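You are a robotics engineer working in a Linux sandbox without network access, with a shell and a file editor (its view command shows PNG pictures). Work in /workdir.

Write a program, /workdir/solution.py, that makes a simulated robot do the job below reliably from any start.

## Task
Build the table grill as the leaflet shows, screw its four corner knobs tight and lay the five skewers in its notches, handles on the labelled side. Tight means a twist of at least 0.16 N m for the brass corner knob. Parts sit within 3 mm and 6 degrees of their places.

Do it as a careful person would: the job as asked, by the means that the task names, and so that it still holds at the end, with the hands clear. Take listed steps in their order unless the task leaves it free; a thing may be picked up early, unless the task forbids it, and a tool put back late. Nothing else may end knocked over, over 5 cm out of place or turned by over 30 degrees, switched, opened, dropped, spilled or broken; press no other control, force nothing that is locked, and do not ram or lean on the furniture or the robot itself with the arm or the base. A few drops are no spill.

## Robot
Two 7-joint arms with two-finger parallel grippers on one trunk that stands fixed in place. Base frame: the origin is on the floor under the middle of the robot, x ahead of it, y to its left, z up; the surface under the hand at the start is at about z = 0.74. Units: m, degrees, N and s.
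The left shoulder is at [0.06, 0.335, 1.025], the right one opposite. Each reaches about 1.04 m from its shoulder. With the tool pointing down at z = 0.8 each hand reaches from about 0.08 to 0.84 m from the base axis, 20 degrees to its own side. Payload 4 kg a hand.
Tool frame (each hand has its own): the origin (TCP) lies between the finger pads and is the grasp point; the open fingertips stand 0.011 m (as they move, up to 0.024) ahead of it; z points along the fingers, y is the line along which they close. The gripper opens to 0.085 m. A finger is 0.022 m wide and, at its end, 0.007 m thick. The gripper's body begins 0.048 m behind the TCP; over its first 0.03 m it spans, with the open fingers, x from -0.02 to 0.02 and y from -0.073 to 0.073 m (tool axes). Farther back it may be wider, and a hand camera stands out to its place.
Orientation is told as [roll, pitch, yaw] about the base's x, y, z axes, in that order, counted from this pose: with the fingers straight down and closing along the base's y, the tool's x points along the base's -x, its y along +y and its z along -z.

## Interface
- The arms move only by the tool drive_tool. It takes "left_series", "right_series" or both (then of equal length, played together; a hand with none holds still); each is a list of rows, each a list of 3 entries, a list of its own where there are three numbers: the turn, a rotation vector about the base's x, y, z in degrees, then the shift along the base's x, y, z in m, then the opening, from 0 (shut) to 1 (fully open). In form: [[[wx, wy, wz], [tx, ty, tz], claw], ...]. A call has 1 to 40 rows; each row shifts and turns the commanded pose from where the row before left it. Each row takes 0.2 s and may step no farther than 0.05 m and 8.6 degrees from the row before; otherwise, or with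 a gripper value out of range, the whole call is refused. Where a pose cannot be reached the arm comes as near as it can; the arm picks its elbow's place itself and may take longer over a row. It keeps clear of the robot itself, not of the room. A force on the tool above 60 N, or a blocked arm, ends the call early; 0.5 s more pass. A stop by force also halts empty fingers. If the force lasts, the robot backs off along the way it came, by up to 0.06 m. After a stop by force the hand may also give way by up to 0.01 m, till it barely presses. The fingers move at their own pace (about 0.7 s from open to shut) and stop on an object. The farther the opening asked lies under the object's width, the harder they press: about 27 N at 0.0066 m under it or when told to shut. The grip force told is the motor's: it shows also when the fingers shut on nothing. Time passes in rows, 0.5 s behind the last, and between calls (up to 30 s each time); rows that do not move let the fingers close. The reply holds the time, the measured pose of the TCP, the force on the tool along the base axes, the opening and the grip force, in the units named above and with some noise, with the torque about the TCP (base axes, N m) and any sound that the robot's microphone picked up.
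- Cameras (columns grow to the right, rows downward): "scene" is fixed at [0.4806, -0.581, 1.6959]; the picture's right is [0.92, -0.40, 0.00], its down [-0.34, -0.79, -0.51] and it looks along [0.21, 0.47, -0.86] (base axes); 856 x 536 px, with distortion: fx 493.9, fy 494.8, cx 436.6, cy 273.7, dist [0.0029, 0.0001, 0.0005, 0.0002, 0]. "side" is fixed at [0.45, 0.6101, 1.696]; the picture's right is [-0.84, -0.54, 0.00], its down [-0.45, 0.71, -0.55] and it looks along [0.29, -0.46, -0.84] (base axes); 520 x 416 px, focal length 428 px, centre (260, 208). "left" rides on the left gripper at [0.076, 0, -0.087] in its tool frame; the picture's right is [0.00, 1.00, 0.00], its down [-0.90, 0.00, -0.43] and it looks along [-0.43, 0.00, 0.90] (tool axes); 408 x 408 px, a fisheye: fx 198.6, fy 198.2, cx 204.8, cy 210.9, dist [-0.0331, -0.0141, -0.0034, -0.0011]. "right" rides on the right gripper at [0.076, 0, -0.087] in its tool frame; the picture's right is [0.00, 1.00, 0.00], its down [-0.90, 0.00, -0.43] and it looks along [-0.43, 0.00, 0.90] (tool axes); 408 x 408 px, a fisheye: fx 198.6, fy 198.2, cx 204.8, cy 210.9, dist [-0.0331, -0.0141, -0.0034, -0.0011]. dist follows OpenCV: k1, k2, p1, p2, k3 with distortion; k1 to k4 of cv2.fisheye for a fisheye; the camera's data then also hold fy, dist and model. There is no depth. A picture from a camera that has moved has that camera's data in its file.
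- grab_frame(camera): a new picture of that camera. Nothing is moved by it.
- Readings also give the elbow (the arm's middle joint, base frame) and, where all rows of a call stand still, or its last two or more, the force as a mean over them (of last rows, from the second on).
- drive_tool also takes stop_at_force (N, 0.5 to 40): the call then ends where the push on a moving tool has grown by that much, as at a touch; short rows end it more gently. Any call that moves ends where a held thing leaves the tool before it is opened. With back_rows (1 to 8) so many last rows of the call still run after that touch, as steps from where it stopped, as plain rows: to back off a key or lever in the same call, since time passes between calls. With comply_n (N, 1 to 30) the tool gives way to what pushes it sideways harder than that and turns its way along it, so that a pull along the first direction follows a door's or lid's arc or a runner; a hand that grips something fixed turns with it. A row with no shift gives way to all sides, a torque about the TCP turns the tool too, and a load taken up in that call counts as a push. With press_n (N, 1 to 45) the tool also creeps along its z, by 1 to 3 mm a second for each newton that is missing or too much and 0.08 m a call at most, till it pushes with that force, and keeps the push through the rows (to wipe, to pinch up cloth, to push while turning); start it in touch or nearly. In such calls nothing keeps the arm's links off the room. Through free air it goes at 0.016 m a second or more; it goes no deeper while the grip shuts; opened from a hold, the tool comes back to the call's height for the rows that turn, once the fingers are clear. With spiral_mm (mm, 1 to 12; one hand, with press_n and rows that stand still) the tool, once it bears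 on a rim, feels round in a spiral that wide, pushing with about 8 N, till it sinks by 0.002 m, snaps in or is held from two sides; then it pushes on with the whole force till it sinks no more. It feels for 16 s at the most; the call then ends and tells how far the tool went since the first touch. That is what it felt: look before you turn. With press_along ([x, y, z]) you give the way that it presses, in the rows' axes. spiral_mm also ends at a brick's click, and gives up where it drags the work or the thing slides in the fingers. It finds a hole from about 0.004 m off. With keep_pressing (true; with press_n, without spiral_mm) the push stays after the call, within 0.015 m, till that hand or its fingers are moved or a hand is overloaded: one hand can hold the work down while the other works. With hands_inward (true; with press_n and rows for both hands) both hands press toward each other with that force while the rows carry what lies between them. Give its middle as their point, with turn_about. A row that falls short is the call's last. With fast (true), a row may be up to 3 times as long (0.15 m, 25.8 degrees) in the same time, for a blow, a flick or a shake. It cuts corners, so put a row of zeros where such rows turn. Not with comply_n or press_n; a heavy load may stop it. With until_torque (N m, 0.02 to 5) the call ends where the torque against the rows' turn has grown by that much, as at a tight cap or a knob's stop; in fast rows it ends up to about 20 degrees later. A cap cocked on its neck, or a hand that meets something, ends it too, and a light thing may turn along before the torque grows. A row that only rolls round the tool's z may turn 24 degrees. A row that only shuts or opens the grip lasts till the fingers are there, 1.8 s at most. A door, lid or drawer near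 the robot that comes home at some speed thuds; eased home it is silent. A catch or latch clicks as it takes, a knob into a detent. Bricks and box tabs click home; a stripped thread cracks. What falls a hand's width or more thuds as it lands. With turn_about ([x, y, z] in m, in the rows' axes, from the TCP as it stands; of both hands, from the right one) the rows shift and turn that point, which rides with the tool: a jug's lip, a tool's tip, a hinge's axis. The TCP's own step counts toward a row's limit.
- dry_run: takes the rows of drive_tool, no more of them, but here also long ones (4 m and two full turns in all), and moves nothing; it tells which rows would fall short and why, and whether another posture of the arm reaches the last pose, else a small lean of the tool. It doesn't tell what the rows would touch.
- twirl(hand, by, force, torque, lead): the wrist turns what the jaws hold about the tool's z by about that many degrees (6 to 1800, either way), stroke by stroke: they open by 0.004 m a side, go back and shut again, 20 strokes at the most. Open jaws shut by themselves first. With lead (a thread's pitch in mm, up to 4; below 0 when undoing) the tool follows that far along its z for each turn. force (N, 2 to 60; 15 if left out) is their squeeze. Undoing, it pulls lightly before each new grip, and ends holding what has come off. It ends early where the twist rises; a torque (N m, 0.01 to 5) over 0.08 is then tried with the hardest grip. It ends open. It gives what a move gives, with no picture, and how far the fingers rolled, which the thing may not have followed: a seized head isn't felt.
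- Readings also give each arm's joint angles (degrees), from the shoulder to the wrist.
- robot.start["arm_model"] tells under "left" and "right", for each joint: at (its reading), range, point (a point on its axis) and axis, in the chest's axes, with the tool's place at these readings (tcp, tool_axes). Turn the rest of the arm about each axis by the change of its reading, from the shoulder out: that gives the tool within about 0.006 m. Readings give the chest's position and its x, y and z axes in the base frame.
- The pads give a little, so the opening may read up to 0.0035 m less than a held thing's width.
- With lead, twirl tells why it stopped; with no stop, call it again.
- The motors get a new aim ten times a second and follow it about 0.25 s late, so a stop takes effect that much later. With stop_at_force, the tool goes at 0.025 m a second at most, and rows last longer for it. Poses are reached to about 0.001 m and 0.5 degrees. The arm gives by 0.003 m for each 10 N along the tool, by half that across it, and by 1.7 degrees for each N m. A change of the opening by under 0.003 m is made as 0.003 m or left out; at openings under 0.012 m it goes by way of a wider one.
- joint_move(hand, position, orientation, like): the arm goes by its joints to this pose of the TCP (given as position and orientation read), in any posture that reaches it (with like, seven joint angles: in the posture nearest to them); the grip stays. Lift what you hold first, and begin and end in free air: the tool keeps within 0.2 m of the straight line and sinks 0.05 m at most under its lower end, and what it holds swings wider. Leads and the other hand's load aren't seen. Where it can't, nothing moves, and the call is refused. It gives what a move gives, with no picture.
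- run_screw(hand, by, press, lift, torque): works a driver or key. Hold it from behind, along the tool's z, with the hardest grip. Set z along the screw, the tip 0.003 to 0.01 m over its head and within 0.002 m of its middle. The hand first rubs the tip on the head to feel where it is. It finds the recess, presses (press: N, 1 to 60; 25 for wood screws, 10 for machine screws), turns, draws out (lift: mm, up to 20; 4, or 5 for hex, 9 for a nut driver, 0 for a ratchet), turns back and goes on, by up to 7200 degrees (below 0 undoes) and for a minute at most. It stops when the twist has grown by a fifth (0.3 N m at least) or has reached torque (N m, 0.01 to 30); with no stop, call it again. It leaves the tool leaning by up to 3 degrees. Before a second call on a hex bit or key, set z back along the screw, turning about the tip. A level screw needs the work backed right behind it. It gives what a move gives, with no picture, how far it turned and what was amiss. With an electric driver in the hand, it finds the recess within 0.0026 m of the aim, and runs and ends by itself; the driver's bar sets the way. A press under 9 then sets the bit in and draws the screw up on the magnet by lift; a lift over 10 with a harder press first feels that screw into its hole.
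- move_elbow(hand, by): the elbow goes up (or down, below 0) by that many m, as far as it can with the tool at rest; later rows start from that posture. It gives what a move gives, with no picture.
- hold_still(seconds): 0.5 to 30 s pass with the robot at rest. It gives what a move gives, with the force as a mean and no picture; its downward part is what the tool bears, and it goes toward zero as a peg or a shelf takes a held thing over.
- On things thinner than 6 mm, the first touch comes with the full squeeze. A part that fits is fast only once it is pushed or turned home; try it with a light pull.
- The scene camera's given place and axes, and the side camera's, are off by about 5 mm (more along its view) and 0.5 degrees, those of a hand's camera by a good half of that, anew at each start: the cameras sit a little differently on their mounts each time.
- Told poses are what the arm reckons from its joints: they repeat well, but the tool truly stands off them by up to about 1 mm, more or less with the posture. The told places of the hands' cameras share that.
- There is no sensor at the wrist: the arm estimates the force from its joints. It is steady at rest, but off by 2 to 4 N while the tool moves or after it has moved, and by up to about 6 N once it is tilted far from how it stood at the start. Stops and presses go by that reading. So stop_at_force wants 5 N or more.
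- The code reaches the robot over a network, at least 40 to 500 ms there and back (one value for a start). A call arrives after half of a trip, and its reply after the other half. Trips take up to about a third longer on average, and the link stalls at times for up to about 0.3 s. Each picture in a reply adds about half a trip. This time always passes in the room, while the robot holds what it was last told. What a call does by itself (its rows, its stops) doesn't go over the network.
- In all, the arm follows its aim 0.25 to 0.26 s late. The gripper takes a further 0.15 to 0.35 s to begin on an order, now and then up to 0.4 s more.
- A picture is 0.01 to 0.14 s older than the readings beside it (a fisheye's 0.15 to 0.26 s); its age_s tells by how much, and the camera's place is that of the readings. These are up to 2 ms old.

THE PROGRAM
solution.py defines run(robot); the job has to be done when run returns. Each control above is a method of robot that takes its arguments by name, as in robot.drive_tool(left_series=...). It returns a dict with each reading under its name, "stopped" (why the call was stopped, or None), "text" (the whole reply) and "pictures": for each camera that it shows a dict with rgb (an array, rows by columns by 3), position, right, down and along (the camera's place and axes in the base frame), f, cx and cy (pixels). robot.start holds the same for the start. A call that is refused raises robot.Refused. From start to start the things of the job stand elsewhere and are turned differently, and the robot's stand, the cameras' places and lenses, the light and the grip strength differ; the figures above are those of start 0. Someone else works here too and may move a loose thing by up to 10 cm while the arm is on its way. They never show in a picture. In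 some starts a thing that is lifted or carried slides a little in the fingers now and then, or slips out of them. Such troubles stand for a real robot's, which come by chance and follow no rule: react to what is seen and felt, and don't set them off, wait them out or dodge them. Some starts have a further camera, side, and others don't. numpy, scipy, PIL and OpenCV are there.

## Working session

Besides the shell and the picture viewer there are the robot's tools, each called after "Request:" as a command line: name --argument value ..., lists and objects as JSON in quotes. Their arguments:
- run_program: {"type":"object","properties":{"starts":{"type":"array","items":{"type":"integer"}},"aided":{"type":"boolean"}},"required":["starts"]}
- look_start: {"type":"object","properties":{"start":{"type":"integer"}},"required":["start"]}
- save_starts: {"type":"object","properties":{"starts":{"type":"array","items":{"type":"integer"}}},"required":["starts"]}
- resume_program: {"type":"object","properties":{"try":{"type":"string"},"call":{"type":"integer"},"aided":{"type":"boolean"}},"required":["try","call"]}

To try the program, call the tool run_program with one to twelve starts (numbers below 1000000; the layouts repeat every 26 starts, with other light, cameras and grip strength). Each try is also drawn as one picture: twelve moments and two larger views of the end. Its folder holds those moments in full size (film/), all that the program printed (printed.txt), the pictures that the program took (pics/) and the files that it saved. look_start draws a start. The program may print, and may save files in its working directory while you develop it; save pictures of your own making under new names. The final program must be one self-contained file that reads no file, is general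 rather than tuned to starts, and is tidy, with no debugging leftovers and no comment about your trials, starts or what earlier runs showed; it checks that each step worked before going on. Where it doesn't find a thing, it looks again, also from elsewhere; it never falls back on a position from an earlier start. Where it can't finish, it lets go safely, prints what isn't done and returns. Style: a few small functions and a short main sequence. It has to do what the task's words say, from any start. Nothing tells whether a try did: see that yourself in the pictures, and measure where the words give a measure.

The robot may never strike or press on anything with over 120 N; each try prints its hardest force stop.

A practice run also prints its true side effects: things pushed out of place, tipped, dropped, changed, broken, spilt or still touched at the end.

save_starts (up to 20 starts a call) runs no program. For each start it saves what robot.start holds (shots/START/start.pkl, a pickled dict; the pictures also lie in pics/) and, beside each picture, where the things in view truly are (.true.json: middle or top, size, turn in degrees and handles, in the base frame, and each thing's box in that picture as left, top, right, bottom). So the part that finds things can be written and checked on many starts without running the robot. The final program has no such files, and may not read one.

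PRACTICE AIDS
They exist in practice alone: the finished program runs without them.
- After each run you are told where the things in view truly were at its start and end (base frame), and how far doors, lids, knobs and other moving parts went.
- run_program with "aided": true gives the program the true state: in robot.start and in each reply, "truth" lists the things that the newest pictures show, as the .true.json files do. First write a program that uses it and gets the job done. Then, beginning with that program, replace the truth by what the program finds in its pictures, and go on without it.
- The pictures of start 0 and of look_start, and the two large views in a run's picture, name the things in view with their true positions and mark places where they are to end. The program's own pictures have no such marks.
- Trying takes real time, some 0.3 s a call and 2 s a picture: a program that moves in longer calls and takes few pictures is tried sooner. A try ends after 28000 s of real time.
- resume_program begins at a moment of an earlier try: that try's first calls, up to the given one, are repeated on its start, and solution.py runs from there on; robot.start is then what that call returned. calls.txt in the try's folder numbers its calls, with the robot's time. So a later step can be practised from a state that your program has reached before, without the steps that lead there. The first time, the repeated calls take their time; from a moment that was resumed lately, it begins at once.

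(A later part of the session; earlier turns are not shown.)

```bash
cd /workdir && cat src/d_arms.py src/e_shop.py
```

```text
# ---------------------------------------------------------------- the arms

UPPER_ARM, FOREARM, WRIST = 0.4208, 0.3143, 0.3094
REACH = 0.728
CLEAR_HEIGHT = TABLE + 0.18


def hand_down(p, facing, lean=0.0, toward=0.0):
    """The fingers down but for a lean toward one compass direction, with the camera on the side of another."""
    return Pose(p, turn(turn(Z, toward) @ -Y, lean) @ turn(Z, facing) @ turn(X, 180))


class Arm:
    def __init__(self, robot, state, name):
        self.robot, self.state, self.name = robot, state, name
        self.side = 1 if name == "left" else -1
        self.shoulder = state["chest position"] + vec(0.06, 0.335 * self.side, 0)
        self.home = hand_down((0.46, 0.51 * self.side, 1.0), 0)
        self.opening = min(self.gap, OPEN)
        self.eye, self.bias, self.white = Pose(), 0 * X, None
        self.load, self.grasp, self.plan = None, None, None
        self.hold = None     # the tool's pose, as the arm reckons it, in the load's frame

    def read(self, key):
        return self.state[f"{self.name}_{key}"]

    @property
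    def pose(self):
        R = Rotation.from_euler("xyz", self.read("orientation"), degrees=True).as_matrix()
        return Pose(self.read("position") + self.bias, R @ turn(Y, 180))

    @property
    def gap(self):
        return float(self.read("finger_gap"))

    @property
    def balls(self):
        """The hand with what it holds, in the tool frame."""
        balls = hand_balls(round(self.gap, 3))
        if self.load is None:
            return balls
        hull = self.load.kind.hull
        return np.vstack([balls, np.c_[self.hold.inv() @ hull[:, :3], hull[:, 3]]])

    @property
    def body(self):
        """Balls that fill the hand and the arm where they are now."""
        balls, pose, elbow = hand_balls(round(self.gap, 3)), self.pose, self.read("elbow")
        links = np.vstack([np.linspace(pose.back(WRIST).p, elbow, 7), np.linspace(elbow, self.shoulder, 8)])
        return np.vstack([np.c_[pose @ balls[:, :3], balls[:, 3]], np.c_[links, np.full(15, 0.065)]])

    def posture(self, poses):
        """For tool poses, with the elbow up and a little out: the reach to the wrist, and in degrees the wrist's bend,
        the forearm's roll, the hand's whole twist against the elbow's hinge and the upper arm's stoop."""
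        way = poses.back(WRIST).p - self.shoulder
        reach, way = norm(way), unit(way)
        hinge, length = unit(np.cross(Z + 0.2 * self.side * Y, way)), np.clip(reach, 0.2, 0.734)[..., None]
        ahead = (UPPER_ARM ** 2 - FOREARM ** 2 + length ** 2) / (2 * length)
        forearm = unit((length - ahead) * way - np.sqrt(UPPER_ARM ** 2 - ahead ** 2) * np.cross(way, hinge))
        roll = np.degrees(np.arctan2(dot(hinge, poses.z), dot(np.cross(hinge, forearm), poses.z)))
        hinge = hinge - (forearm + poses.z) * (dot(hinge, poses.z) / (1 + dot(forearm, poses.z)))[..., None]
        twist = np.degrees(np.arctan2(-dot(hinge, poses.x), -dot(hinge, poses.y)))
        return reach, angle(forearm, poses.z), roll, twist, angle(way, Z) - np.degrees(np.arccos(ahead[..., 0] / UPPER_ARM))

    def cramp(self, poses):
        """By how many degrees tool poses take the wrist or the shoulder too near to where they stop or flip over."""
        _, bend, _, _, stoop = self.posture(poses)
        return np.max([bend - 106, 20 - bend, 8 - stoop], axis=0)

    def strain(self, poses):
        """How awkward tool poses are for this arm; endless where it can't take them."""
        (reach, _, roll, twist, _), cramp = self.posture(poses), self.cramp(poses)
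        wrist, spin = poses.back(WRIST).p, np.abs(twist) + 0.6 * np.abs(roll)
        able = (reach < REACH) & (reach > 0.33) & (cramp < 0) & (spin < 155)
        able &= (wrist[..., 0] > 0.25) & (wrist[..., 1] * self.side > -0.26) & (wrist[..., 2] > TABLE + 0.1)
        cost = 2 * np.exp((reach - REACH) / 0.012) + 1.5 * np.exp(cramp / 8) + 1.5 * np.exp((spin - 155) / 15)
        return np.where(able, cost + np.clip((np.abs(roll) - 75) / 8, 0, 3), np.inf)

    def eased(self, pose):
        """A pose drawn in toward the shoulder as far as it takes to make it an easy one."""
        pulls = np.linspace(0, 0.2, 21)
        poses = pose + pulls[:, None] * unit((self.shoulder - pose.back(WRIST).p) * (1, 1, 0))
        return poses[(self.strain(poses) + 30 * pulls).argmin()]

    def between(self, start, end, t, twist):
        """Poses on the way from one with that twist: the wrist goes straight, and the hand turns the way it is free to."""
        tilt = unit(np.cross(start.z, end.z)) * angle(start.z, end.z)
        roll = rotvec((turn(tilt) @ start.R).T @ end.R)[2]
        roll += 360 * np.round((self.posture(end)[3] - twist - roll) / 360)
        R = turn(tilt, t) @ start.R @ turn(Z, t * roll)
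        return Pose(start.back(WRIST).p + t[:, None] * (end.back(WRIST).p - start.back(WRIST).p), R).back(-WRIST)

    def path(self, targets, step=0.048, spin=8.4):
        joints = self.read("joint angles")
        chain, twist, t = [self.pose[None]], self.side * (joints[4] + joints[6]), np.linspace(0, 1, 81)
        for target in targets:
            poses = self.between(chain[-1][-1], target, t, twist)
            steps, reach = poses[:-1].twist_to(poses[1:]), self.posture(poses)[0]
            elbow = np.sqrt(np.maximum(UPPER_ARM + FOREARM - reach, 0)) / 0.06
            need = np.max([norm(steps[:, :3]) * MM / step, norm(steps[:, 3:]) / spin, np.abs(np.diff(elbow))], axis=0)
            gone = np.cumsum(np.r_[0, need + 1e-6])
            ticks = np.interp(np.linspace(0, gone[-1], int(gone[-1]) + 2), gone, t)
            chain.append(self.between(chain[-1][-1], target, ticks[1:], twist))
            twist = self.posture(target)[3]
        return Pose.join(chain)

    def rows(self, path, rest=0):
        claw = min(self.opening / OPEN, 1.0)
        steps = [[rotvec(b.R @ a.R.T).tolist(), (b.p - a.p).tolist(), claw] for a, b in zip(path[:-1], path[1:])]
        return steps + [[[0, 0, 0], [0, 0, 0], claw]] * rest

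    def call(self, control, **arguments):
        try:
            reply = getattr(self.robot, control)(**arguments)
        except self.robot.Refused as refusal:
            raise Trouble(f"{control} was refused: {refusal}")
        self.state.update(reply)
        if reply.get('heard'): note(1, 'heard', reply['heard'], control)  #dev
        return reply

    def drive(self, rows, **options):
        """Tells whether a touch or a twist, if one was asked for, ended the rows early."""
        for i in range(0, len(rows), 40):
            reply = self.call("drive_tool", **{f"{self.name}_series": rows[i:i + 40]}, **options)
            stopped = reply["stopped"]
            if self.load is not None and self.opening == 0 and ("left the tool" in str(stopped) or self.gap < 0.4 * self.grasp.width):
                self.load.pose = self.pose @ self.hold.inv()
                thing, self.load = self.load, None
                raise Slip(thing)
            if "force" in str(stopped) and not options:
                raise Trouble(f"the {self.name} hand struck something: {stopped}")
            if "out of reach" in reply["text"] or (stopped and not options):
                note(0, 'stuck', self.name, stopped, self.read('position'), self.read('orientation'), self.read('joint angles'), self.read('force'), reply['text'][:500].replace('\n', ' '))  #dev
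                raise Stuck(f"the {self.name} arm stopped short: {stopped or 'out of reach'}")
            if stopped:
                return True
        return False

    def move(self, *targets, step=0.048, spin=8.4, rest=0, **options):
        return self.drive(self.rows(self.path(targets, step, spin), rest), **options)

    def settle(self, target):
        """Comes to rest at a pose close by, taking out what the arm falls short of it."""
        for _ in range(3):
            self.move(target, step=0.01, spin=3, rest=1)
            if norm(self.pose.twist_to(target) * (1, 1, 1, 2, 2, 2)) < 0.4:
                return

    def open_to(self, opening):
        self.opening = opening
        self.drive(self.rows(self.pose[None], 1))

    def raised(self, pose, height=CLEAR_HEIGHT):
        balls = self.balls
        return self.eased(pose + Z * max(height - ((pose @ balls[:, :3])[:, 2] - balls[:, 3]).min(), 0))

    def detours(self, target):
        """Lists of poses by way of which a target may be reached: the plain ones, then some drawn by lot."""
        start, random = self.pose, np.random.default_rng(0)
        up, down, direct = self.raised(start), self.raised(target), self.path([target], 0.02, 2)
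        middle = direct[len(direct) // 2]
        hub = Pose((min(middle.p[0], 0.55), *middle.p[1:]), turn(np.cross(middle.z, -Z), 50) @ middle.R)
        yield from ([], [up], [down], [up, down], [up, self.raised(hub, CLEAR_HEIGHT + 0.05), down])
        for i in range(24):
            out, into = (end.back(random.choice((0, 0.05))) + random.uniform(0, 0.12) * Z for end in (start, target))
            height = CLEAR_HEIGHT + random.uniform(0, 0.08)
            high = (out, hub + random.normal(0, 0.06, 3), into) if i % 2 else (out, into)
            yield [out, *(self.raised(pose, height) for pose in high), into]

    def route(self, target, solids):
        """The first way to a pose that keeps well clear of these solids and of the joints' ends, else the clearest."""
        ways = []
        for vias in self.detours(target):
            poses = self.path(vias + [target], 0.02, 8)
            reach, cramp = self.posture(poses)[0], self.cramp(poses)
            gaps, gone = solids.clearance(poses, self.balls), np.cumsum(norm(np.diff(poses.p, axis=0, prepend=poses.p[:1])))
            wanted = np.minimum(np.minimum(gaps[0] + 0.15 * gone, gaps[-1] + 0.15 * (gone[-1] - gone)), 0.03)
            if gaps.min() > min(0.004, gaps[0] - 0.001, gaps[-1] - 0.001) and reach.max() < max(reach[0], reach[-1], REACH) + 0.002:
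                ways.append(((gaps - wanted).min() - 0.02 * (cramp.max() > max(cramp[0], 0) + 6), vias))
                if ways[-1][0] > -0.003 - 0.001 * len(ways):
                    break
        if not ways:
            raise NoWay(f"no clear way for the {self.name} arm")
        slack, vias = max(ways, key=lambda way: way[0])
        note(2, 'travel', self.name, len(ways), len(vias), '%.3f' % slack)  #dev
        return [via for via in vias for _ in range(2)] + [target]

    def travel(self, target, solids):
        """Goes to a pose; where the arm sticks it tries more slowly, and at last from a fresh posture."""
        for attempt, pace in enumerate((1, 0.5, 0.6)):
            joints, roll = self.read("joint angles"), self.posture(self.pose)[2]
            try:
                if attempt == 2 or joints[1] < -15 or (joints[5] < -15 and abs(roll) < 90):
                    self.unwind(solids)
                self.move(*self.route(target, solids), step=0.048 * pace, spin=8.4 * pace, rest=1)
                return self.lift_elbow()
            except Stuck:
                if attempt == 2 or norm(self.read("force")) > 15:
                    raise

    def reckon(self, joints):
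        """The tool's poses for rows of joint angles."""
        model, pose = self.state["arm_model"][self.name], Pose(self.state["chest position"], np.transpose(self.state["chest axes"]))
        for point, axis, changes in zip(model["point"], model["axis"], (joints - model["at"]).T):
            pose = pose @ spun(axis, changes, point)
        return pose @ Pose(model["tcp"], np.transpose(model["tool_axes"]))

    def unwind(self, solids):
        """Goes up and then by its joints to an easy posture, in short stages and in the order that keeps clearest."""
        with contextlib.suppress(Trouble):
            self.move(*self.route(self.raised(self.pose, CLEAR_HEIGHT + 0.05), solids), rest=1)
        start, easy = vec(*self.read("joint angles")), vec(-15, 25, 0, 80, 0, 70, 0)
        halfways = start + (easy - start) * np.repeat(grid(*[(0.5, 0, 1)] * 3), (1, 3, 3), axis=1)
        ways = [np.vstack([np.linspace(start, halfway, 16), np.linspace(halfway, easy, 16)]) for halfway in halfways]
        way = max(ways, key=lambda way: solids.clearance(self.reckon(way), self.balls).clip(-1, 0.05).sum())
        note(0, 'unwind', self.name, start, way[16], solids.clearance(self.reckon(way), self.balls).min())  #dev
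        for joints, pose in zip(way[3::4], self.reckon(way[3::4])):
            orientation = Rotation.from_matrix(pose.R @ turn(Y, 180)).as_euler("xyz", degrees=True)
            self.call("joint_move", hand=self.name, position=pose.p.tolist(), orientation=orientation.tolist(), like=joints.tolist())

    def lift_elbow(self):
        way = unit(self.pose.back(WRIST).p - self.shoulder)
        if angle(np.cross(way, self.read("elbow") - self.shoulder), np.cross(way, Z + 0.2 * self.side * Y)) > 50:
            note(1, 'elbow', self.name, self.read("elbow"))  #dev
            self.call("move_elbow", hand=self.name, by=0.25)


# ---------------------------------------------------------------- keeping track of the table

def all_vantages():
    """Tool poses from which the camera sees the origin, the directions it then looks in, and what each costs."""
    rows = grid((0.18, 0.23, 0.29), range(0, 360, 30), (35, 52, 70), range(0, 360, 30), range(4))
    distance, bearing, dip, spin, aim = rows.T
    sight = turn(Z, bearing) @ turn(Y, 90 + dip)
    offsets = turn([(-14, 0, 0), (-14, 28, 0), (-14, -28, 0), (-35, 0, 0)])[aim.astype(int)]
    tools = Pose(-distance[:, None] * sight[..., 2], sight @ turn(Z, spin) @ offsets) @ MOUNT.inv()
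    return tools, sight[..., 2], 8 * distance + 0.25 * (aim > 0) + (angle(tools.z, -Z) / 65) ** 4


VANTAGES, SIGHTS, VANTAGE_COSTS = all_vantages()
# Camera places and facings for the left hand; the right one mirrors them.
SURVEYS = (((0.56, 0.52, 30), (0.80, 0.46, 10), (0.78, 0.20, -15), (0.54, 0.16, -30), (0.52, 0.36, -100)),
           ((0.50, 0.62, -40), (0.72, 0.60, -90), (0.82, 0.32, 70), (0.68, 0.30, 120), (0.62, 0.02, 60), (0.50, 0.22, 20)))
PAN_VIEWS = ((-125, 25, -90), (-70, 35, -80), (-20, 25, -20), (20, 40, 30), (65, 22, 10))


class Shop:
    """The robot and what it knows of the things on the table."""

    def __init__(self, robot):
        state = dict(robot.start)
        self.arms = [Arm(robot, state, name) for name in ("left", "right")]
        self.things, self.pan, self.bench = [], None, None
        self.pan_home, self.pan_goal = None, None
        self.seats = {kind: kind.seats for kind in PARTS}
        self.lost = []       # where things were last seen that are to be looked for
        self.misses = []     # tool poses at which the fingers failed to get hold of something
        self.former_tries = collections.Counter()
        self.turned, self.tight = collections.Counter(), set()     # by the knobs' seats
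        self.oriented = self.started = self.checked = False
        self.random = np.random.default_rng(1)

    def other(self, arm):
        return self.arms[arm is self.arms[0]]

    def besides(self, *things):
        return [thing for thing in self.things if thing not in things]

    @property
    def grill(self):
        return [thing for thing in self.things if thing is self.pan or thing.seat is not None]

    def loose(self, kind):
        return [thing for thing in self.things if thing.kind is kind and thing.seat is None]

    def occupant(self, seat):
        return next((thing for thing in self.things if thing.seat is seat), None)

    def forget(self, thing):
        """Notes that a thing has to be looked for."""
        if thing is self.pan:
            self.oriented = False
        elif thing in self.things:
            self.things.remove(thing)
            self.lost.append(thing.middle)
            self.former_tries[thing.kind] = thing.tries

    def obstacles(self, arm):
        return Solids.join([solids_of(self.besides(arm.load)), Solids.of_balls(self.other(arm).body + (0, 0, 0, 0.02))])

    def go(self, arm, target):
        arm.travel(target, self.obstacles(arm))

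    def park(self, arm):
        if norm(arm.pose.p - arm.home.p) > 0.02:
            self.go(arm, arm.home)

    def look(self, arm):
        picture = arm.call("grab_frame", camera=arm.name)["pictures"][arm.name]
        keep_picture(self, arm, picture)  #dev
        return View(picture, arm, self.other(arm).body)

    def look_from(self, arm, tool):
        self.go(arm, arm.eased(tool))
        return self.look(arm)

    def go_to_see(self, arm, points, taste, subject=None):
        """Takes the camera to the best free place to see these points from; taste is a cost for each line of sight."""
        tools, now = VANTAGES + points.mean(0), arm.pose
        cost = VANTAGE_COSTS + arm.strain(tools) + taste + norm(tools.p - now.p) + angle(tools.z, now.z) / 150
        cost += np.abs(arm.posture(tools)[3] - arm.posture(now)[3]) / 200 + 0.2 * self.random.random(len(cost))
        cost += 4 * (angle((tools @ MOUNT).inv() @ points, Z) > 52).mean(1)
        obstacles, fingers, options = self.obstacles(arm), Solids.of_balls(finger_balls(arm.opening)), []
        screens = Solids.join([solids_of(self.besides(subject)), Solids.of_balls(self.other(arm).body)])
        for i in np.argsort(cost)[:800]:
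            if not np.isfinite(cost[i]) or sum(option[0] < cost[i] for option in options) >= 3:
                break
            if obstacles.gaps(tools[i], arm.balls).min(initial=1) > 0.03:
                hidden = screens.hide(points, (tools[i] @ MOUNT).p) | fingers.hide(tools[i].inv() @ points, MOUNT.p)
                options.append((cost[i] + 4 * hidden.mean(), i))
        for _, i in sorted(options)[:4]:
            with contextlib.suppress(NoWay):
                return self.go(arm, tools[i])
        raise Trouble(f"no place for the {arm.name} camera")

    def views_of(self, arm, points, count=2, subject=None):
        """Pictures of some points from directions that differ well."""
        views = []
        for _ in range(count):
            taste = sum(3 * np.exp(-(angle(SIGHTS, points.mean(0) - view.camera.p) / 45) ** 2) for view in views)
            self.go_to_see(arm, points, taste, subject)
            views.append(self.look(arm))
        return views

    def survey(self, stations):
        views = []
        for arm in self.arms:
            self.park(self.other(arm))
            arm.opening = 0
            for x, y, facing in stations:
                tool = hand_down(0 * X, arm.side * facing, 25, arm.side * np.clip(facing, -40, 40))
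                views.append(self.look_from(arm, tool + (vec(x, arm.side * y, 1.06) - (tool @ MOUNT).p)))
            if arm.white is None:
                arm.white = table_colour([view for view in views if view.arm is arm])
        return views

    def pan_views(self, arm):
        self.park(self.other(arm))
        views = []
        for facing, lean, toward in PAN_VIEWS:
            tool = hand_down(0 * X, arm.side * facing, lean, arm.side * toward)
            tool += self.pan.pose.p + 0.05 * Z - tool @ MOUNT @ vec(0, -0.035, 0.248)
            views.append(self.look_from(arm, tool + Z * max(TABLE + 0.175 - tool.p[2], 0)))
        return views

    def find_pan(self):
        """Finds the pan, and by it the cameras' seats on their mounts; gives the views that it has taken."""
        views = []
        for stations in SURVEYS:
            views += self.survey(stations)
            if found := discover(PAN, views, [], level_grid(Pose(TABLE * Z), (0.45, 1), (-0.4, 0.4)), 1):
                break
        else:
            raise Trouble("the pan is not to be seen")
        if self.pan is None:
            self.things, self.pan = found, found[0]
        self.place_pan(found[0].pose)
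        poses, others = {}, solids_of(self.besides(self.pan))
        for arm in self.arms[::-1]:
            views += self.pan_views(arm)
            poses[arm] = calibrate(arm, self.pan.pose, [view for view in views if view.arm is arm], others)
        self.place_pan(levelled(Pose(*(np.mean([getattr(p, part) for p in poses.values()], axis=0) for part in "pR"))))
        for arm, pose in poses.items():
            arm.bias = arm.bias + self.pan.pose.p - pose.p
        return views

    def find_grill(self):
        """Finds the pan again after it has been moved, by the colours of the parts that are in it."""
        views, others, pose = self.survey(SURVEYS[0]), self.besides(*self.grill), self.pan.pose
        parts = [(Evidence(thing.kind, views, others), thing.seat) for thing in self.grill if thing.kind in (GRATE, LONG_WALL, END_WALL)]
        for step, count in ((16, 8), (6, 3), (2, 3)):
            shifts = step * np.arange(-count, count + 1)
            poses = pose.nudged(grid(shifts, shifts, [0], [0], [0], step * np.linspace(-2, 2, 7)))
            pose = poses[sum(evidence.scores(poses @ seat) for evidence, seat in parts).argmax()]
        self.place_pan(pose)
        self.register(self.look_around(pose.p, 3))
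        return views

    def get_bearings(self):
        views = self.find_grill() if len(self.grill) > 1 else self.find_pan()
        if self.bench is None:
            self.pan_home = self.pan_goal = self.pan.pose
            self.read_label(views)
            self.find_furniture(views)
        self.find_parts(views)
        if any(self.missing(kind) for kind in PARTS):
            self.find_parts(views + self.survey(SURVEYS[1]))
        self.oriented = True

    def read_label(self, views):
        """Turns the skewers' seats round if the pan's near side does not bear the label."""
        contrasts = label_contrasts(self.pan.pose, views) or label_contrasts(self.pan.pose, self.look_around(self.pan.pose.p, 4))
        note(0, 'label', np.round(contrasts, 1))  #dev
        if max(contrasts, default=2) < 1.2:
            self.seats[SKEWER] = [spun(Z, 180) @ seat for seat in SKEWER.seats[::-1]]

    def find_furniture(self, views):
        starts = Pose(self.pan.pose.p + grid(np.arange(-0.12, 0.13, 0.012), np.arange(-0.12, 0.13, 0.012), [0]))
        self.bench = Thing(BENCH, Evidence(BENCH, views, self.things).climb(starts))
        places = self.bench.pose @ grid(np.arange(0.13, 0.3, 0.015), np.arange(-0.2, 0.21, 0.015), [0])
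        starts = Pose.join([Pose(places, turn(Z, yaw)) @ LEAFLET.upright for yaw in (-8, 0, 8)])
        leaflet = Evidence(LEAFLET, views, self.things).focus(places.mean(0) + 0.1 * Z, 8).climb(starts)
        self.things += [self.bench, Thing(LEAFLET, leaflet)]

    def missing(self, kind):
        return len(kind.seats) - sum(thing.kind is kind for thing in self.things)

    def find_parts(self, views, places=None):
        for kind in PARTS:
            if self.missing(kind):
                homes = [self.bench.pose @ home for home in kind.homes if places is None]
                homes += [self.pan.pose @ seat for seat in self.seats[kind] if self.occupant(seat) is None and self.started]
                area = level_grid(self.bench.pose, (-0.24, 0.4), (-0.61, 0.61)) if places is None else places
                found = discover(kind, views, self.things, area, self.missing(kind), homes, self.former_tries[kind] > 0)
                for thing in found:
                    thing.tries = self.former_tries[kind]
                    self.things.append(thing)
                    judge(self, thing, 'found')  #dev

    def look_around(self, point, count):
        arm, centre = self.arms[int(point[1] < 0)], vec(*point[:2], TABLE)
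        self.park(self.other(arm))
        arm.opening = 0
        return self.views_of(arm, centre + grid((-0.04, 0.04), (-0.04, 0.04), [0.05]), count)

    def search_around(self, point):
        """Looks for missing parts near a point, then all over the table, then round the grill, then from elsewhere."""
        views = self.look_around(point, 3)
        self.find_parts(views, level_grid(Pose((*point[:2], TABLE)), (-0.15, 0.15), (-0.15, 0.15), 0.004))
        corners = self.pan.pose @ grid((-0.09, 0.09), (-0.13, 0.13), [0])
        for more in (lambda: self.survey(SURVEYS[0]), lambda: [view for at in corners for view in self.look_around(at, 2)],
                     lambda: self.survey(SURVEYS[1])):
            if any(self.missing(kind) for kind in PARTS):
                views += more()
                self.find_parts(views)

    def refine(self, thing, views, scale=0.5):
        """Fits a thing to fresh views, the last of which too has to bear it out."""
        kind, others = thing.kind, self.besides(thing)
        evidence = Evidence(kind, views, others)
        seats = [(pose, -0.03) for pose in (self.pan.pose @ seat for seat in self.seats[kind]) if norm(pose.p - thing.pose.p) < 0.012]
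        pose = evidence.sharpened(thing.pose, thing.tries > 1, scale, seats)
        merit, latest = evidence.merit(pose), Evidence(kind, views[-1:], others).merit(pose, 0.4)
        if min(merit - 0.05, latest + 0.2 * len(seats)) < LIKELY:
            note(0, 'gone', thing.kind.name, '%.2f %.2f' % (merit, latest), (thing.pose @ kind.spot * 1000).round())  #dev
            raise Gone(thing)
        afloat = evidence.solids.distances(pose @ kind.edges[:, 0]).min()
        thing.pose = kind.like(pose, thing.pose) + -afloat * (0 < afloat < 0.006) * Z
        judge(self, thing, 'refined %.2f %.2f' % (merit, latest))  #dev

    def inspect(self, arm, thing):
        self.park(self.other(arm))
        return self.views_of(arm, thing.pose @ thing.kind.landmarks, 2, thing)

    def place_pan(self, pose):
        step = pose @ self.pan.pose.inv()
        for thing in self.grill:
            thing.pose = step @ thing.pose

    def grill_share(self, pose, views):
        """How well the pictures bear out the edges of the pan and of the walls in it, with the pan at a pose."""
        step, frame = pose @ self.pan.pose.inv(), [thing for thing in self.grill if thing.kind in (PAN, LONG_WALL, END_WALL)]
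        return np.mean([edge_share(thing.kind, step @ thing.pose, views, solids_of(self.besides(thing)).at(step)) for thing in frame])

    def register(self, views):
        """Follows the pan, and sets each view right by where it shows the pan; once the walls hide much of it, they help."""
        walls = [(thing, solids_of(self.besides(thing))) for thing in self.grill if thing.kind in (LONG_WALL, END_WALL)]
        fit = functools.partial(fit_edges, PAN, solids=solids_of(self.besides(self.pan)), fitted=walls if len(walls) == 4 else ())
        near, far = (levelled(fit(self.pan.pose, views, spread=vec(mm, mm, 0.1, 0.02, 0.02, 0.4 * mm))) for mm in (1.5, 7))
        pushed = norm(far.p - near.p) > 0.002 and self.grill_share(far, views) > self.grill_share(near, views) + 0.08
        self.place_pan(far if pushed else near)
        for view in views:
            seen = fit(self.pan.pose, [view], spread=vec(0.4, 0.4, 0.4, 0.05, 0.05, 0.1), wobble=0 * WOBBLE)
            view.correction = self.pan.pose @ seen.inv()
        share = self.grill_share(self.pan.pose, views)
        judge(self, self.pan, 'pan %.2f%s' % (share, ' pushed' * int(pushed)), 2)  #dev
        if share < (0.4 if len(self.grill) < 4 else 0.2):
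            raise Gone(self.pan)

    def see_load(self, arm, views, scale=1.0):
        """Finds how the part sits between the fingers, which leave it free only to slide along their pads."""
        thing, kind, hold, tool = arm.load, arm.load.kind, arm.grasp.hold, views[0].correction @ arm.pose
        evidence = Evidence(kind, views, [other for other in self.besides(thing) if other.kind.colour == kind.colour])
        evidence.solids = solids_of(self.besides(thing))
        pose = evidence.refit(tool @ hold.inv(), scale * kind.slide, tool_frame(hold.p, -Z, hold.y), 0.2 * WOBBLE)
        slid = hold.twist_to(pose.inv() @ tool)
        thing.pose, arm.hold = pose, pose.inv() @ arm.pose
        arm.grasp = arm.grasp._replace(hold=hold.nudged(slid * IN_PADS))
        note(1, 'slid', slid, '%.2f' % evidence.merit(pose))  #dev
        judge(self, thing, 'held')  #dev
```

```bash
cd /workdir && cat src/f_plan.py
```

```text
# ---------------------------------------------------------------- planning

Plan = collections.namedtuple("Plan", "cost thing arm grasp start end final")
EASY = 7         # the effort up to which no other way is looked for
HOPELESS = 30    # the effort that stands for not yet knowing how to go on


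def efforts(arm, kind, pose, solids, picking, allowed=True, lift=0.03):
    """For each grasp, the least effort of taking a part from a pose or bringing it there, and the like pose that has it."""
    poses = pose @ kind.same
    tools = poses[:, None] @ (kind.picks if picking else kind.holds)
    cost = np.where(allowed, np.maximum(arm.strain(tools), arm.strain(tools + lift * Z)), np.inf)
    for i, g in np.argwhere(np.isfinite(cost)):
        grasp = kind.grasps[g]
        gaps = solids.gaps(tools[i, g], hand_balls(grasp.opening if picking else grasp.width + RELEASE))
        cost[i, g] += 4 * np.exp(-gaps / 0.003).sum() + grasp.cost / 2 if gaps.min(initial=1) > 0 else np.inf
    return cost.min(0), poses[cost.argmin(0)]


def fewest(costs, count=12):
    return np.isfinite(costs) & (costs <= np.sort(costs)[:count].max())


def free_rests(shop, thing):
    """Poses in which a thing could be put down, clear of the others and well clear of where the pan is or will be."""
    kind = thing.kind
    clutter = Solids.join([solids_of(shop.besides(shop.bench, thing)), shop.bench.solids[1:]])
    pans = Solids.join([PAN.solids.at(pose) for pose in (shop.pan.pose, shop.pan_home, shop.pan_goal)])
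    for _ in range(10000):
        pose = shop.bench.pose @ kind.rest(shop.random)
        if clutter.gaps(pose, kind.hull).min(initial=1) > 0.015 and pans.gaps(pose, kind.hull).min(initial=1) > 0.06:
            yield pose


class Moves:
    """The ways of getting a thing to a goal; the more often it has failed, the more the choice is left to chance."""

    def __init__(self, shop, thing, goal):
        self.shop, self.thing, self.solids = shop, thing, solids_of(shop.besides(thing))
        kind, self.take = thing.kind, {}
        self.bring = {arm: efforts(arm, kind, goal, self.solids, False, kind.firm, kind.hover) for arm in shop.arms}
        for arm in shop.arms:
            cost, poses = efforts(arm, kind, thing.pose, self.solids, True)
            tools = poses @ kind.picks
            cost += sum(4 * (norm(tools.p - miss.p) < 0.008) * (angle(tools.z, miss.z) < 14) for miss in shop.misses)
            self.take[arm] = cost + np.clip(thing.tries - 1, 0, 4) * shop.random.random(len(cost)), poses
        self.ease = min(cost.min() for cost, _ in self.take.values())
        self.direct = min((self.plan(arm, self.bring[arm], True) for arm in shop.arms), key=lambda plan: plan.cost)

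    def plan(self, arm, bringing, final, extra=0):
        total = self.take[arm][0] + bringing[0] + extra
        g = total.argmin()
        return Plan(total[g], self.thing, arm, self.thing.kind.grasps[g], self.take[arm][1][g], bringing[1][g], final)

    def by_rest(self, best):
        """The best plan that puts it down where it is easier to take on from, if that is better than a given one."""
        shop, kind = self.shop, self.thing.kind
        enough = 40 + 120 // len(kind.same)
        for count, rest in enumerate(free_rests(shop, self.thing) if np.isfinite(self.ease) else ()):
            if count > enough * (1 if best.cost < HOPELESS else 6):
                break
            onward = min((efforts(arm, kind, rest, self.solids, True, fewest(cost, 24))[0] + cost).min() for arm, (cost, _) in self.bring.items())
            onward = 2 + min(onward, HOPELESS + angle(rest.z, Z) / 10)
            for arm in shop.arms if onward + self.ease < best.cost else ():
                bringing = efforts(arm, kind, rest, self.solids, False, fewest(self.take[arm][0], 24))
                best = min(best, self.plan(arm, bringing, False, onward), key=lambda plan: plan.cost)
        return best


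def plan_move(shop, things, goal, aside=False):
    """The easiest move of one of these things to a goal, or else aside to where it can be taken there from."""
    moves = min((Moves(shop, thing, goal) for thing in things), key=lambda moves: min(
        moves.direct.cost, EASY + 3 + moves.ease) + moves.thing.tries + 8 * norm(moves.thing.middle - shop.pan.pose.p))
    best = moves.direct._replace(cost=np.inf) if aside else moves.direct
    if best.cost > EASY:
        best = moves.by_rest(best)
    if not np.isfinite(best.cost):
        moves.thing.tries += 1
        raise OutOfReach(moves.thing)
    note(0, 'plan', best.thing.kind.name, best.arm.name, '%.1f' % best.cost, best.final, (best.thing.middle * 1000).round(), 'lean %.0f slant %.0f' % (angle(best.grasp.hold.z, -Z), angle(best.grasp.pick.z, best.grasp.hold.z)), '' if best.final else (best.end.p * 1000).round())  #dev
    return best


def solids_with_pan_at(shop, pose, *left_out):
    grill = solids_of(shop.grill).at(pose @ shop.pan.pose.inv())
    return Solids.join([grill, solids_of(shop.besides(*shop.grill, *left_out))])


def least_effort(shop, thing, solids, allowed=True):
    """Of taking a thing."""
    return min(efforts(arm, thing.kind, thing.pose, solids, True, allowed)[0].min() for arm in shop.arms)


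def plan_room(shop, thing):
    """The effort of taking a thing, and where the pan is for that; it may give way while its posts are free."""
    options = [(least_effort(shop, thing, solids_of(shop.besides(thing))), shop.pan.pose)]
    for size, way in itertools.product((0.015, 0.03), (X, -X, Y, -Y)) if options[0][0] > 2 * EASY and len(shop.grill) < 6 else ():
        pose = shop.pan.pose + size * way
        if not blockers(shop, pose):
            options.append((EASY + least_effort(shop, thing, solids_with_pan_at(shop, pose, thing)), pose))
    return min(options, key=lambda option: option[0])


def shut_in(shop, kind):
    """The parts whose turn comes after this kind's and that can be taken now, but hardly once the grill has grown."""
    for index in range(max(PARTS.index(kind) + 1, PARTS.index(END_WALL)), len(PARTS)):
        built = [Thing(PAN, shop.pan_home)] + [Thing(k, shop.pan_home @ seat) for k in PARTS[:index + 1] for seat in shop.seats[k]]
        for thing in shop.loose(PARTS[index]):
            if thing.tries < 3 and solids_of(built).gaps(thing.pose, thing.kind.hull).min(initial=1) < 0.1:
                left = [other for other in shop.besides(thing, *shop.grill) if other.kind not in PARTS[:index]]
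                then = least_effort(shop, thing, solids_of(left + built), thing.kind.firm)
                note(2, 'shut in?', thing.kind.name, '%.1f' % then)  #dev
                if then > EASY and then > plan_room(shop, thing)[0] + 2:
                    yield thing


def crowding(shop, things):
    """The loose parts close by these things, if none of these can be taken as it is."""
    if all(np.isinf(least_effort(shop, thing, solids_of(shop.besides(thing)))) for thing in things):
        for other in shop.besides(*things, *shop.grill):
            if other.kind in PARTS and other.tries < 3 and solids_of(things).gaps(other.pose, other.kind.hull).min(initial=1) < 0.04:
                yield other


def blockers(shop, goal):
    """The things that the pan would meet if it were slid to a goal."""
    start = shop.pan.pose
    way, low = start.nudged(np.c_[np.linspace(0, 1, 6)] * start.twist_to(goal)), PAN.hull[PAN.hull[:, 2] < 0.08]
    return [thing for thing in shop.besides(*shop.grill) if thing.solids.bar(way, low, 0.006)]


def plan_slide(shop, kind, seat):
    """Where the pan has to be for a seat to be within easy reach; for the smaller parts, that is where it stood."""
    if kind not in (GRATE, LONG_WALL):
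        return shop.pan_home if kind is END_WALL and len(shop.grill) < 6 else shop.pan.pose

    def effort(twist):
        goal = shop.pan.pose.nudged(twist)
        in_the_way = blockers(shop, goal) if any(twist) else []
        if any(thing.kind not in PARTS or thing.kind is LONG_WALL for thing in in_the_way):
            return np.inf
        solids = solids_with_pan_at(shop, goal, *in_the_way, *shop.loose(kind))
        least = min(efforts(arm, kind, goal @ seat, solids, False, kind.firm, kind.hover)[0].min() for arm in shop.arms)
        return least + norm(twist[:3]) / 40 + abs(twist[5]) / 12 + 3 * len(in_the_way)

    twists = sorted(grid((0, -15, -30, -60, -90), [0], [0], [0], [0], range(-20, 21, 5)), key=norm)
    best = twists[0] if effort(twists[0]) < 5 else min(twists, key=effort)
    if any(best): note(0, 'slide', best, effort(best))  #dev
    return shop.pan.pose.nudged(best)
```

```bash
cd /workdir && cat src/g_skills.py
```

```text
# ---------------------------------------------------------------- handling the parts

def lift_clear(shop, arm):
    """Lifts the load until it is free, and draws it out sideways from under whatever overhangs it."""
    solids, heights = solids_of(shop.besides(arm.load)), np.arange(0.004, 0.12, 0.004)[:, None] * Z
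    poses = arm.pose + heights
    free = (solids.clearance(poses, arm.balls[-len(arm.load.kind.hull):]) > 0.002) & np.isfinite(arm.strain(poses))
    low = poses[free.argmax()]
    for out in low + np.vstack([0 * X] + [size * turn(Z, range(0, 360, 30)) @ X for size in (0.015, 0.03, 0.06, 0.1, 0.15)]):
        way = Pose.join([Pose(np.linspace(low.p, out.p, 10), low.R), out + heights[::2]])
        if np.isfinite(arm.strain(way[:14])).all() and not solids.bar(way, arm.balls, 0.006):
            break
    else:
        out = low
    if norm(out.p - low.p) > 0: note(0, 'drawn out', (out.p - low.p) * 1000)  #dev
    arm.move(low, out, out + Z * max(0.03 + arm.pose.p[2] - low.p[2], 0.004), step=0.005)


def pick(shop, plan, views):
    arm, thing, grasp = plan.arm, plan.thing, plan.grasp
    shop.park(shop.other(arm))
    thing.pose, arm.opening = plan.start, grasp.opening
    shop.go(arm, (thing.pose @ grasp.pick).back(0.055))
    shop.refine(thing, views + [shop.look(arm)], 0.2)
    tool = thing.pose @ grasp.pick
    if np.abs((plan.start @ grasp.pick).twist_to(tool)).max() > 16:
        raise Trouble(f"the {thing.kind.name} lies otherwise than it seemed")
    arm.settle(tool.back(0.035))
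    arm.move(tool, step=0.005, stop_at_force=6)
    short = tool.twist_to(arm.pose)
    shop.misses.append(tool)
    if norm(short[:3]) > 4:
        raise Trouble(f"the fingers met something on the way to the {thing.kind.name}")
    arm.open_to(0)
    note(1, 'gap', arm.gap, 'short', short)  #dev
    if not max(0.4 * grasp.width, grasp.width - 0.005) < arm.gap < max(grasp.width + 0.004, grasp.opening - 0.012):
        raise Gone(thing)
    shop.misses.pop()
    arm.load, arm.hold = thing, grasp.hold.nudged(short * IN_PADS)
    arm.grasp, arm.plan = grasp._replace(hold=arm.hold), plan


def let_go(arm):
    arm.load.pose = arm.pose @ arm.hold.inv()
    arm.load = None
    arm.open_to(arm.grasp.width + RELEASE)
    arm.move(arm.pose.back(0.04), step=0.015)


def lower(arm, pose, force=6):
    """Lowers the load to a pose or until it bears on something; tells how far above the pose it is then."""
    tool = pose @ arm.hold
    arm.move(tool + -0.0015 * Z, step=0.005, stop_at_force=force)
    return arm.pose.p[2] - tool.p[2]


def put_down(shop, arm, pose):
    shop.go(arm, pose @ arm.hold + 0.025 * Z)
    lower(arm, pose)
    let_go(arm)


def shake_down(arm, start, end, size):
    """Lowers the load a little while it sways and twists by up to so many millimetres, to find a narrow gap."""
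    reach = norm(arm.load.kind.corners[:, :2]).max() / MM
    t = np.linspace(0, 1, 25)
    sway = size * np.minimum(1, 6 * (1 - t))[:, None] * np.c_[0.7 * sin(720 * t), sin(1440 * t), 0 * t, 0 * t, 0 * t, 0 * t]
    sway[:, 5] = np.degrees(size * sin(1080 * t) / reach) * 0.7
    path = Pose(start.p + t[:, None] * (end.p - start.p), start.R).nudged(sway) @ arm.hold
    arm.drive(arm.rows(Pose.join([arm.pose, path]), 1))


class Fitting:
    """Brings a held part into its seat, guided by the cameras."""

    def __init__(self, shop, arm, seat):
        self.shop, self.arm, self.kind, self.cameras = shop, arm, arm.load.kind, [arm]
        self.seat = self.kind.like(seat, shop.pan.pose.inv() @ arm.plan.end)

    def above(self, height, aside=0 * X):
        return self.shop.pan.pose @ (self.seat + height * Z + aside)

    def arrive(self, aside=0 * X):
        shop, arm = self.shop, self.arm
        pose = self.above(self.kind.hover, aside)
        shop.go(arm, pose @ arm.hold)
        if self.kind.watched:
            watcher, arm.load.pose = shop.other(arm), pose
            watcher.opening = 0
            points = np.vstack([self.above(h * self.kind.hover) @ self.kind.landmarks for h in (1, 0.7)])
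            shop.go_to_see(watcher, points, 4 * (1 - np.abs(SIGHTS @ arm.pose.y)), arm.load)
            self.cameras.append(watcher)

    def observe(self, scale):
        self.arm.load.pose = self.arm.pose @ self.arm.hold.inv()
        views = [self.shop.look(camera) for camera in self.cameras]
        self.shop.register(views)
        self.shop.see_load(self.arm, views, scale)
        return self.arm.load.pose

    def line_up(self, height, within, aside=0 * X, scale=0.4):
        self.arm.settle(self.above(height, aside) @ self.arm.hold)
        for _ in range(3):
            pose = self.observe(scale)
            target = self.above(height, aside)
            off = norm(pose @ self.kind.corners - target @ self.kind.corners).max()
            note(1, 'line up', height, target.twist_to(pose))  #dev
            self.arm.settle(target @ self.arm.hold)
            if off < within:
                return

    def grate(self):
        inward = -0.012 * np.sign(self.seat.p[1]) * Y
        self.arrive(inward)
        for size in (0, 1.0, 1.8):
            self.line_up(self.kind.hover, 0.002, inward, 1)
            self.arm.settle(self.above(0.009) @ self.arm.hold)
            if size:
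                shake_down(self.arm, self.above(0.007), self.above(0.003), size)
            if lower(self.arm, self.above(0)) < 0.002:
                return True
        return False

    def wall(self):
        self.arrive()
        self.line_up(self.kind.hover, 0.003, scale=1)
        for size in (0.4, 0.9, 1.5, 2.5):
            self.line_up(0.075, 0.0016)
            shake_down(self.arm, self.above(0.0715), self.above(0.066), size)
            pose = self.observe(0.4)
            feet = (self.above(0).inv() @ pose @ (self.kind.corners[:8] * (1, 1, 0)))[:, 2]
            note(1, 'feet', feet[[0, -1]] * 1000, self.above(0.066).twist_to(pose), self.arm.read('force'))  #dev
            if feet.max() < 0.0685:
                self.arm.move(self.above(0.06) @ self.arm.hold, step=0.002)
                return any(lower(self.arm, self.above(0), 8) < play for play in (0.003, 0.003, 0.008))
        return False

    def knob(self):
        """One that bears too high is on the stud's rim, or has slid in the fingers; feeling round settles that."""
        arm = self.arm
        self.arrive()
        self.line_up(self.kind.hover, 0.002)
        if lower(arm, self.above(0)) > 0.0025:
            note(1, 'knob high', (arm.pose.p - (self.above(0) @ arm.hold).p) * 1000)  #dev
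            arm.drive(arm.rows(arm.pose[None], 2), press_n=10, spiral_mm=3, press_along=[0, 0, -1])
        *aside, height = arm.pose.p - (self.above(0) @ arm.hold).p
        note(1, 'knob off', vec(*aside, height) * 1000, str(arm.state['stopped'])[30:60])  #dev
        return height > -0.004 and ("sank" in str(arm.state["stopped"]) or (np.hypot(*aside) < 0.0025 and height < 0.004))

    def skewer(self):
        self.arrive()
        self.line_up(self.kind.hover, 0.004, scale=1)
        self.line_up(0.02, 0.002)
        lower(self.arm, self.above(0.002))
        return True


FITTINGS = {GRATE: Fitting.grate, LONG_WALL: Fitting.wall, END_WALL: Fitting.wall, KNOB: Fitting.knob, SKEWER: Fitting.skewer}


def seated(shop, thing, seat):
    """Tells whether a thing, as last seen, is in a seat, and notes it."""
    twists = (shop.pan.pose @ seat).twist_to(thing.pose @ thing.kind.same)
    misfit = np.abs(twists / thing.kind.tolerance).max(1).min()
    if misfit < 10: note(0, 'misfit', thing.kind.name, '%.2f' % misfit)  #dev
    thing.seat = seat if misfit < 1 else None
    if misfit < 1:
        thing.pose = shop.pan.pose @ seat
    return misfit < 1


def fit(shop, arm, seat):
    """Puts the part in the hand into its seat, lets go and looks whether it is in."""
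    thing, shop.turned[seat] = arm.load, 0
    if not FITTINGS[thing.kind](Fitting(shop, arm, seat)):
        raise Trouble(f"the {thing.kind.name} did not go in")
    let_go(arm)
    views = [shop.look(shop.other(arm))] if thing.kind.watched else []
    views += shop.inspect(arm, thing)
    shop.register(views)
    shop.refine(thing, views, 0.3)
    seated(shop, thing, seat)


def carry(shop, things, seat, aside=False):
    """Moves one of these things into a seat, or else aside; one that turns out to be in the seat is left there."""
    plan = plan_move(shop, things, shop.pan.pose @ seat, aside)
    thing, plan.arm.opening = plan.thing, 0
    thing.tries += 1
    views = shop.inspect(plan.arm, thing)
    if norm(thing.pose.p - shop.pan.pose @ seat.p) < 0.02:
        shop.register(views)
    shop.refine(thing, views)
    if not seated(shop, thing, seat):
        if thing.kind is KNOB and thing.pose.p[2] > TABLE + 0.1:    # on a stud, so the pan must have moved
            raise Gone(shop.pan)
        plan = plan_move(shop, [thing], shop.pan.pose @ seat, aside)
        pick(shop, plan, views)
        lift_clear(shop, plan.arm)
        if plan.final:
            return fit(shop, plan.arm, seat)
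        put_down(shop, plan.arm, plan.end)
        thing.tries -= 2 - aside


def set_aside(shop, thing):
    room = plan_room(shop, thing)[1]
    if room is not shop.pan.pose:
        slide_pan(shop, room)
    carry(shop, [thing], min(shop.seats[thing.kind], key=lambda seat: norm(shop.pan.pose @ seat.p - thing.pose.p)), True)


def slide_pan(shop, goal):
    """Slides the pan over the table with a hand on each of its near posts."""
    grips = {arm: hand_down((-0.0618, 0.127 * arm.side, 0.108), -90 * arm.side) for arm in shop.arms}
    shop.park(shop.arms[1])
    for arm, grip in grips.items():
        arm.opening = 0.04
        shop.go(arm, shop.pan.pose @ grip + 0.06 * Z)
    shop.register([shop.look(arm) for arm in shop.arms])
    for arm, grip in grips.items():
        if arm.move(shop.pan.pose @ grip, step=0.005, stop_at_force=8):
            raise Trouble("the fingers met something on the way to a post")
    for arm in shop.arms:
        arm.open_to(0)
    way = shop.pan.pose.nudged(np.linspace(0, 1, 30)[:, None] * shop.pan.pose.twist_to(goal))
    arm.call("drive_tool", **{f"{arm.name}_series": arm.rows(way @ grip, 1) for arm, grip in grips.items()})
    left, right = (arm.pose @ grip.inv() for arm, grip in grips.items())
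    shop.place_pan(levelled(left.nudged(left.twist_to(right) / 2)))
    for arm in shop.arms:
        arm.open_to(0.04)
        arm.move(arm.pose.back(0.06), step=0.015, rest=1)
    shop.register([shop.look(arm) for arm in shop.arms])


def plan_strokes(shop, knob):
    """The arm, the tool's pose on a knob's head, and how far it can roll to each side of that pose."""
    solids, options = solids_of(shop.besides(knob)), []
    lean, toward, flip = grid(range(0, 25, 2), range(0, 360, 10), (0, 180)).T
    tools = hand_down(knob.pose @ (0.013 * Z), toward + flip, lean, toward).back(tip_reach(0.024) - 0.006)
    for arm, half in itertools.product(shop.arms, (120, 84, 60, 48, 36)):
        rolls = spun(Z, np.linspace(-half, half, 9))
        cost = arm.strain(tools[:, None] @ rolls).max(1) + lean * sin(min(half, 90)) / 3 + 120 / half
        cost += min(knob.tries, 3) * shop.random.random(len(cost))
        options += [(cost[i], arm, tools[i], half, rolls) for i in np.argsort(cost)[:10] if np.isfinite(cost[i])]
    for _, arm, tool, half, rolls in sorted(options, key=lambda option: option[0]):
        if solids.clearance(tool @ rolls + -THREAD * Z, hand_balls(KNOB_PLAY)).min() > 0:
            return arm, tool, half
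    raise Trouble("no way to turn the knob")


def run_down(arm, tool, half, strokes):
    """Turns a knob by some strokes, each begun by rolling back with open fingers."""
    def roll(degrees, opening):
        return [[(0 * X).tolist(), [0, 0, 0], opening / OPEN]] + [[(degrees * tool.z).tolist(), [0, 0, 0], opening / OPEN]] * (half // 12)

    arm.settle(tool @ spun(Z, half))
    arm.opening = 0
    arm.drive((roll(-24, KNOB_PLAY) + roll(24, 0)) * strokes, fast=True)
    note(1, 'strokes', '%.4f' % arm.gap, np.round(arm.read('ft_torque'), 2).tolist(), arm.read('force'), knob_truth(arm))  #dev
    gripped = 0.02 < arm.gap < 0.029
    arm.open_to(KNOB_PLAY)
    return gripped


def take_off(shop, knob):
    """Lifts a knob off its stud, unless it has taken the thread."""
    plan = plan_move(shop, [knob], knob.pose)
    pick(shop, plan, [])
    if plan.arm.move(plan.arm.pose + 0.02 * Z, step=0.005, stop_at_force=8):
        return let_go(plan.arm)
    knob.seat = None


def tighten(shop, seat):
    """Screws a knob down its stud by the whole length of the thread, then turns on until the twist is felt."""
    knob, full = shop.occupant(seat), 360 * THREAD / PITCH
    arm, top, half = plan_strokes(shop, knob)
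    gain = 2 * half - 0.6 * angle(top.z, -Z)     # the knob lags behind leaning fingers
    note(0, 'tighten', arm.name, half, '%.0f' % angle(top.z, -Z))  #dev
    knob.tries += 1
    shop.park(shop.other(arm))
    arm.opening = KNOB_PLAY
    shop.go(arm, top @ spun(Z, half) + 0.03 * Z)
    if arm.move(top @ spun(Z, half), step=0.005, stop_at_force=6) and arm.pose.p[2] > top.p[2] + 0.004:
        raise Gone(knob)
    while (left := full + 40 - shop.turned[seat]) > 0:
        strokes = int(np.ceil(min(left, 330) / gain))
        if not run_down(arm, top + -THREAD * shop.turned[seat] / full * Z, half, strokes):
            raise Gone(knob)
        shop.turned[seat] += gain * strokes
    arm.move(top @ spun(Z, -min(half, 45)) + -THREAD * Z, rest=1)
    replies = (arm.call("twirl", hand=arm.name, by=300, force=20, torque=TIGHT, lead=PITCH / MM) for _ in range(3))
    tight = any("rose" in str(reply["stopped"]) for reply in replies)
    note(0, 'twirl', shop.turned[seat], arm.state['stopped'], arm.state.get('fingers rolled'), knob_truth(arm))  #dev
    arm.open_to(KNOB_PLAY)
    arm.move(arm.pose + 0.04 * Z, step=0.015)
    if not tight:
        take_off(shop, knob)
        raise Trouble("the knob did not get tight")
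    shop.tight.add(seat)


def install(shop, kind, seat):
    """Makes the next move toward having a part in this seat."""
    shop.started = True
    for arm in shop.arms:
        if arm.load is not None:
            return fit(shop, arm, seat) if arm.plan.final else put_back(shop, arm)
    loose = shop.loose(kind)
    in_seat = [thing for thing in loose if norm(thing.middle - shop.pan.pose @ seat @ kind.spot) < kind.hover + 0.01]
    if not loose:
        return shop.search_around(shop.pan.pose.p)
    if not in_seat:
        shop.pan_goal = plan_slide(shop, kind, seat)
        slide = norm(shop.pan.pose.twist_to(shop.pan_goal) * (1, 1, 1, 2, 2, 2)) > 9
        for thing in itertools.chain(crowding(shop, loose), shut_in(shop, kind), blockers(shop, shop.pan_goal) if slide else ()):
            return set_aside(shop, thing)
        if slide:
            return slide_pan(shop, shop.pan_goal)
    carry(shop, in_seat or loose, seat)


def last_look(shop):
    """Makes sure that the knobs are down and that the skewers still lie in their notches."""
    shop.checked = True
    for arm in shop.arms:
        things = [thing for thing in shop.things if thing.kind in (KNOB, SKEWER) and thing.seat.p[1] * arm.side >= 0]
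        shop.park(shop.other(arm))
        arm.opening = 0
        views = shop.views_of(arm, np.vstack([thing.pose @ thing.kind.landmarks[::4] for thing in things]), 3)
        shop.register(views)
        for thing in things:
            seat = thing.seat
            thing.pose += -THREAD * Z * (thing.kind is KNOB)
            shop.refine(thing, views, 0.3)
            if thing.pose.p[2] > (shop.pan.pose @ seat).p[2] - THREAD / 2:
                shop.tight.discard(seat)
            seated(shop, thing, seat)


def put_back(shop, arm):
    """Puts the load down on the table, if it can be put there as it is held."""
    thing = arm.load
    held, rests = np.array([grasp is arm.plan.grasp for grasp in thing.kind.grasps]), itertools.islice(free_rests(shop, thing), 60)
    options = [efforts(arm, thing.kind, rest, solids_of(shop.besides(thing)), False, held) for rest in rests]
    cost, poses = min(options, key=lambda option: option[0].min())
    if np.isfinite(cost.min()):
        put_down(shop, arm, poses[held.argmax()])


def recover(shop):
    """After a trouble: gets the hands clear and empty, and looks for what has gone astray."""
    for arm in shop.arms:
        if arm.load is not None:
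            lift_clear(shop, arm)
            put_back(shop, arm)
        elif shop.obstacles(arm).gaps(arm.pose, arm.balls).min(initial=1) < 0.02 or arm.gap > 0.001 and arm.opening == 0:
            arm.open_to(min(max(arm.opening, arm.gap + RELEASE * (arm.gap > 0.001)), OPEN))
            arm.move(arm.pose.back(0.04), step=0.015)
    while shop.lost:
        shop.search_around(shop.lost.pop())


def undone(shop):
    """The steps that are left, by name and in their order."""
    steps = {} if shop.oriented else {"finding the parts": shop.get_bearings}
    for kind in PARTS:
        for number, seat in enumerate(shop.seats[kind], 1):
            if shop.occupant(seat) is None:
                steps[f"fitting {kind.name} {number}"] = functools.partial(install, shop, kind, seat)
            if kind is KNOB and seat not in shop.tight:
                steps[f"tightening knob {number}"] = functools.partial(tighten, shop, seat)
    if not shop.checked:
        steps["the last look"] = functools.partial(last_look, shop)
    return steps


def withdraw(shop):
    """Puts back what is still held and takes the hands away."""
    for arm in shop.arms:
        with contextlib.suppress(Trouble):
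            if arm.load is not None:
                put_down(shop, arm, arm.plan.start)
            shop.park(arm)


def run(robot):
    shop, tries, troubled = Shop(robot), collections.Counter(), False
    start_notes(shop)  #dev
    while steps := undone(shop):
        name = next(iter(steps))
        tries[name] += 1
        if tries[name] > 24:
            break
        try:
            recover(shop) if troubled else steps[name]()
            troubled = False
        except (Trouble, ValueError, LookupError) as trouble:
            if not isinstance(trouble, Trouble): note(0, __import__('traceback').format_exc())  #dev
            print(f"While {name}: {trouble}.")
            troubled = True
            if isinstance(trouble, Gone):
                shop.forget(trouble.args[0])
    withdraw(shop)
    print(f"Not done: {', '.join(steps)}." if steps else "The grill is built, its knobs are tight and the skewers lie in it.")
```

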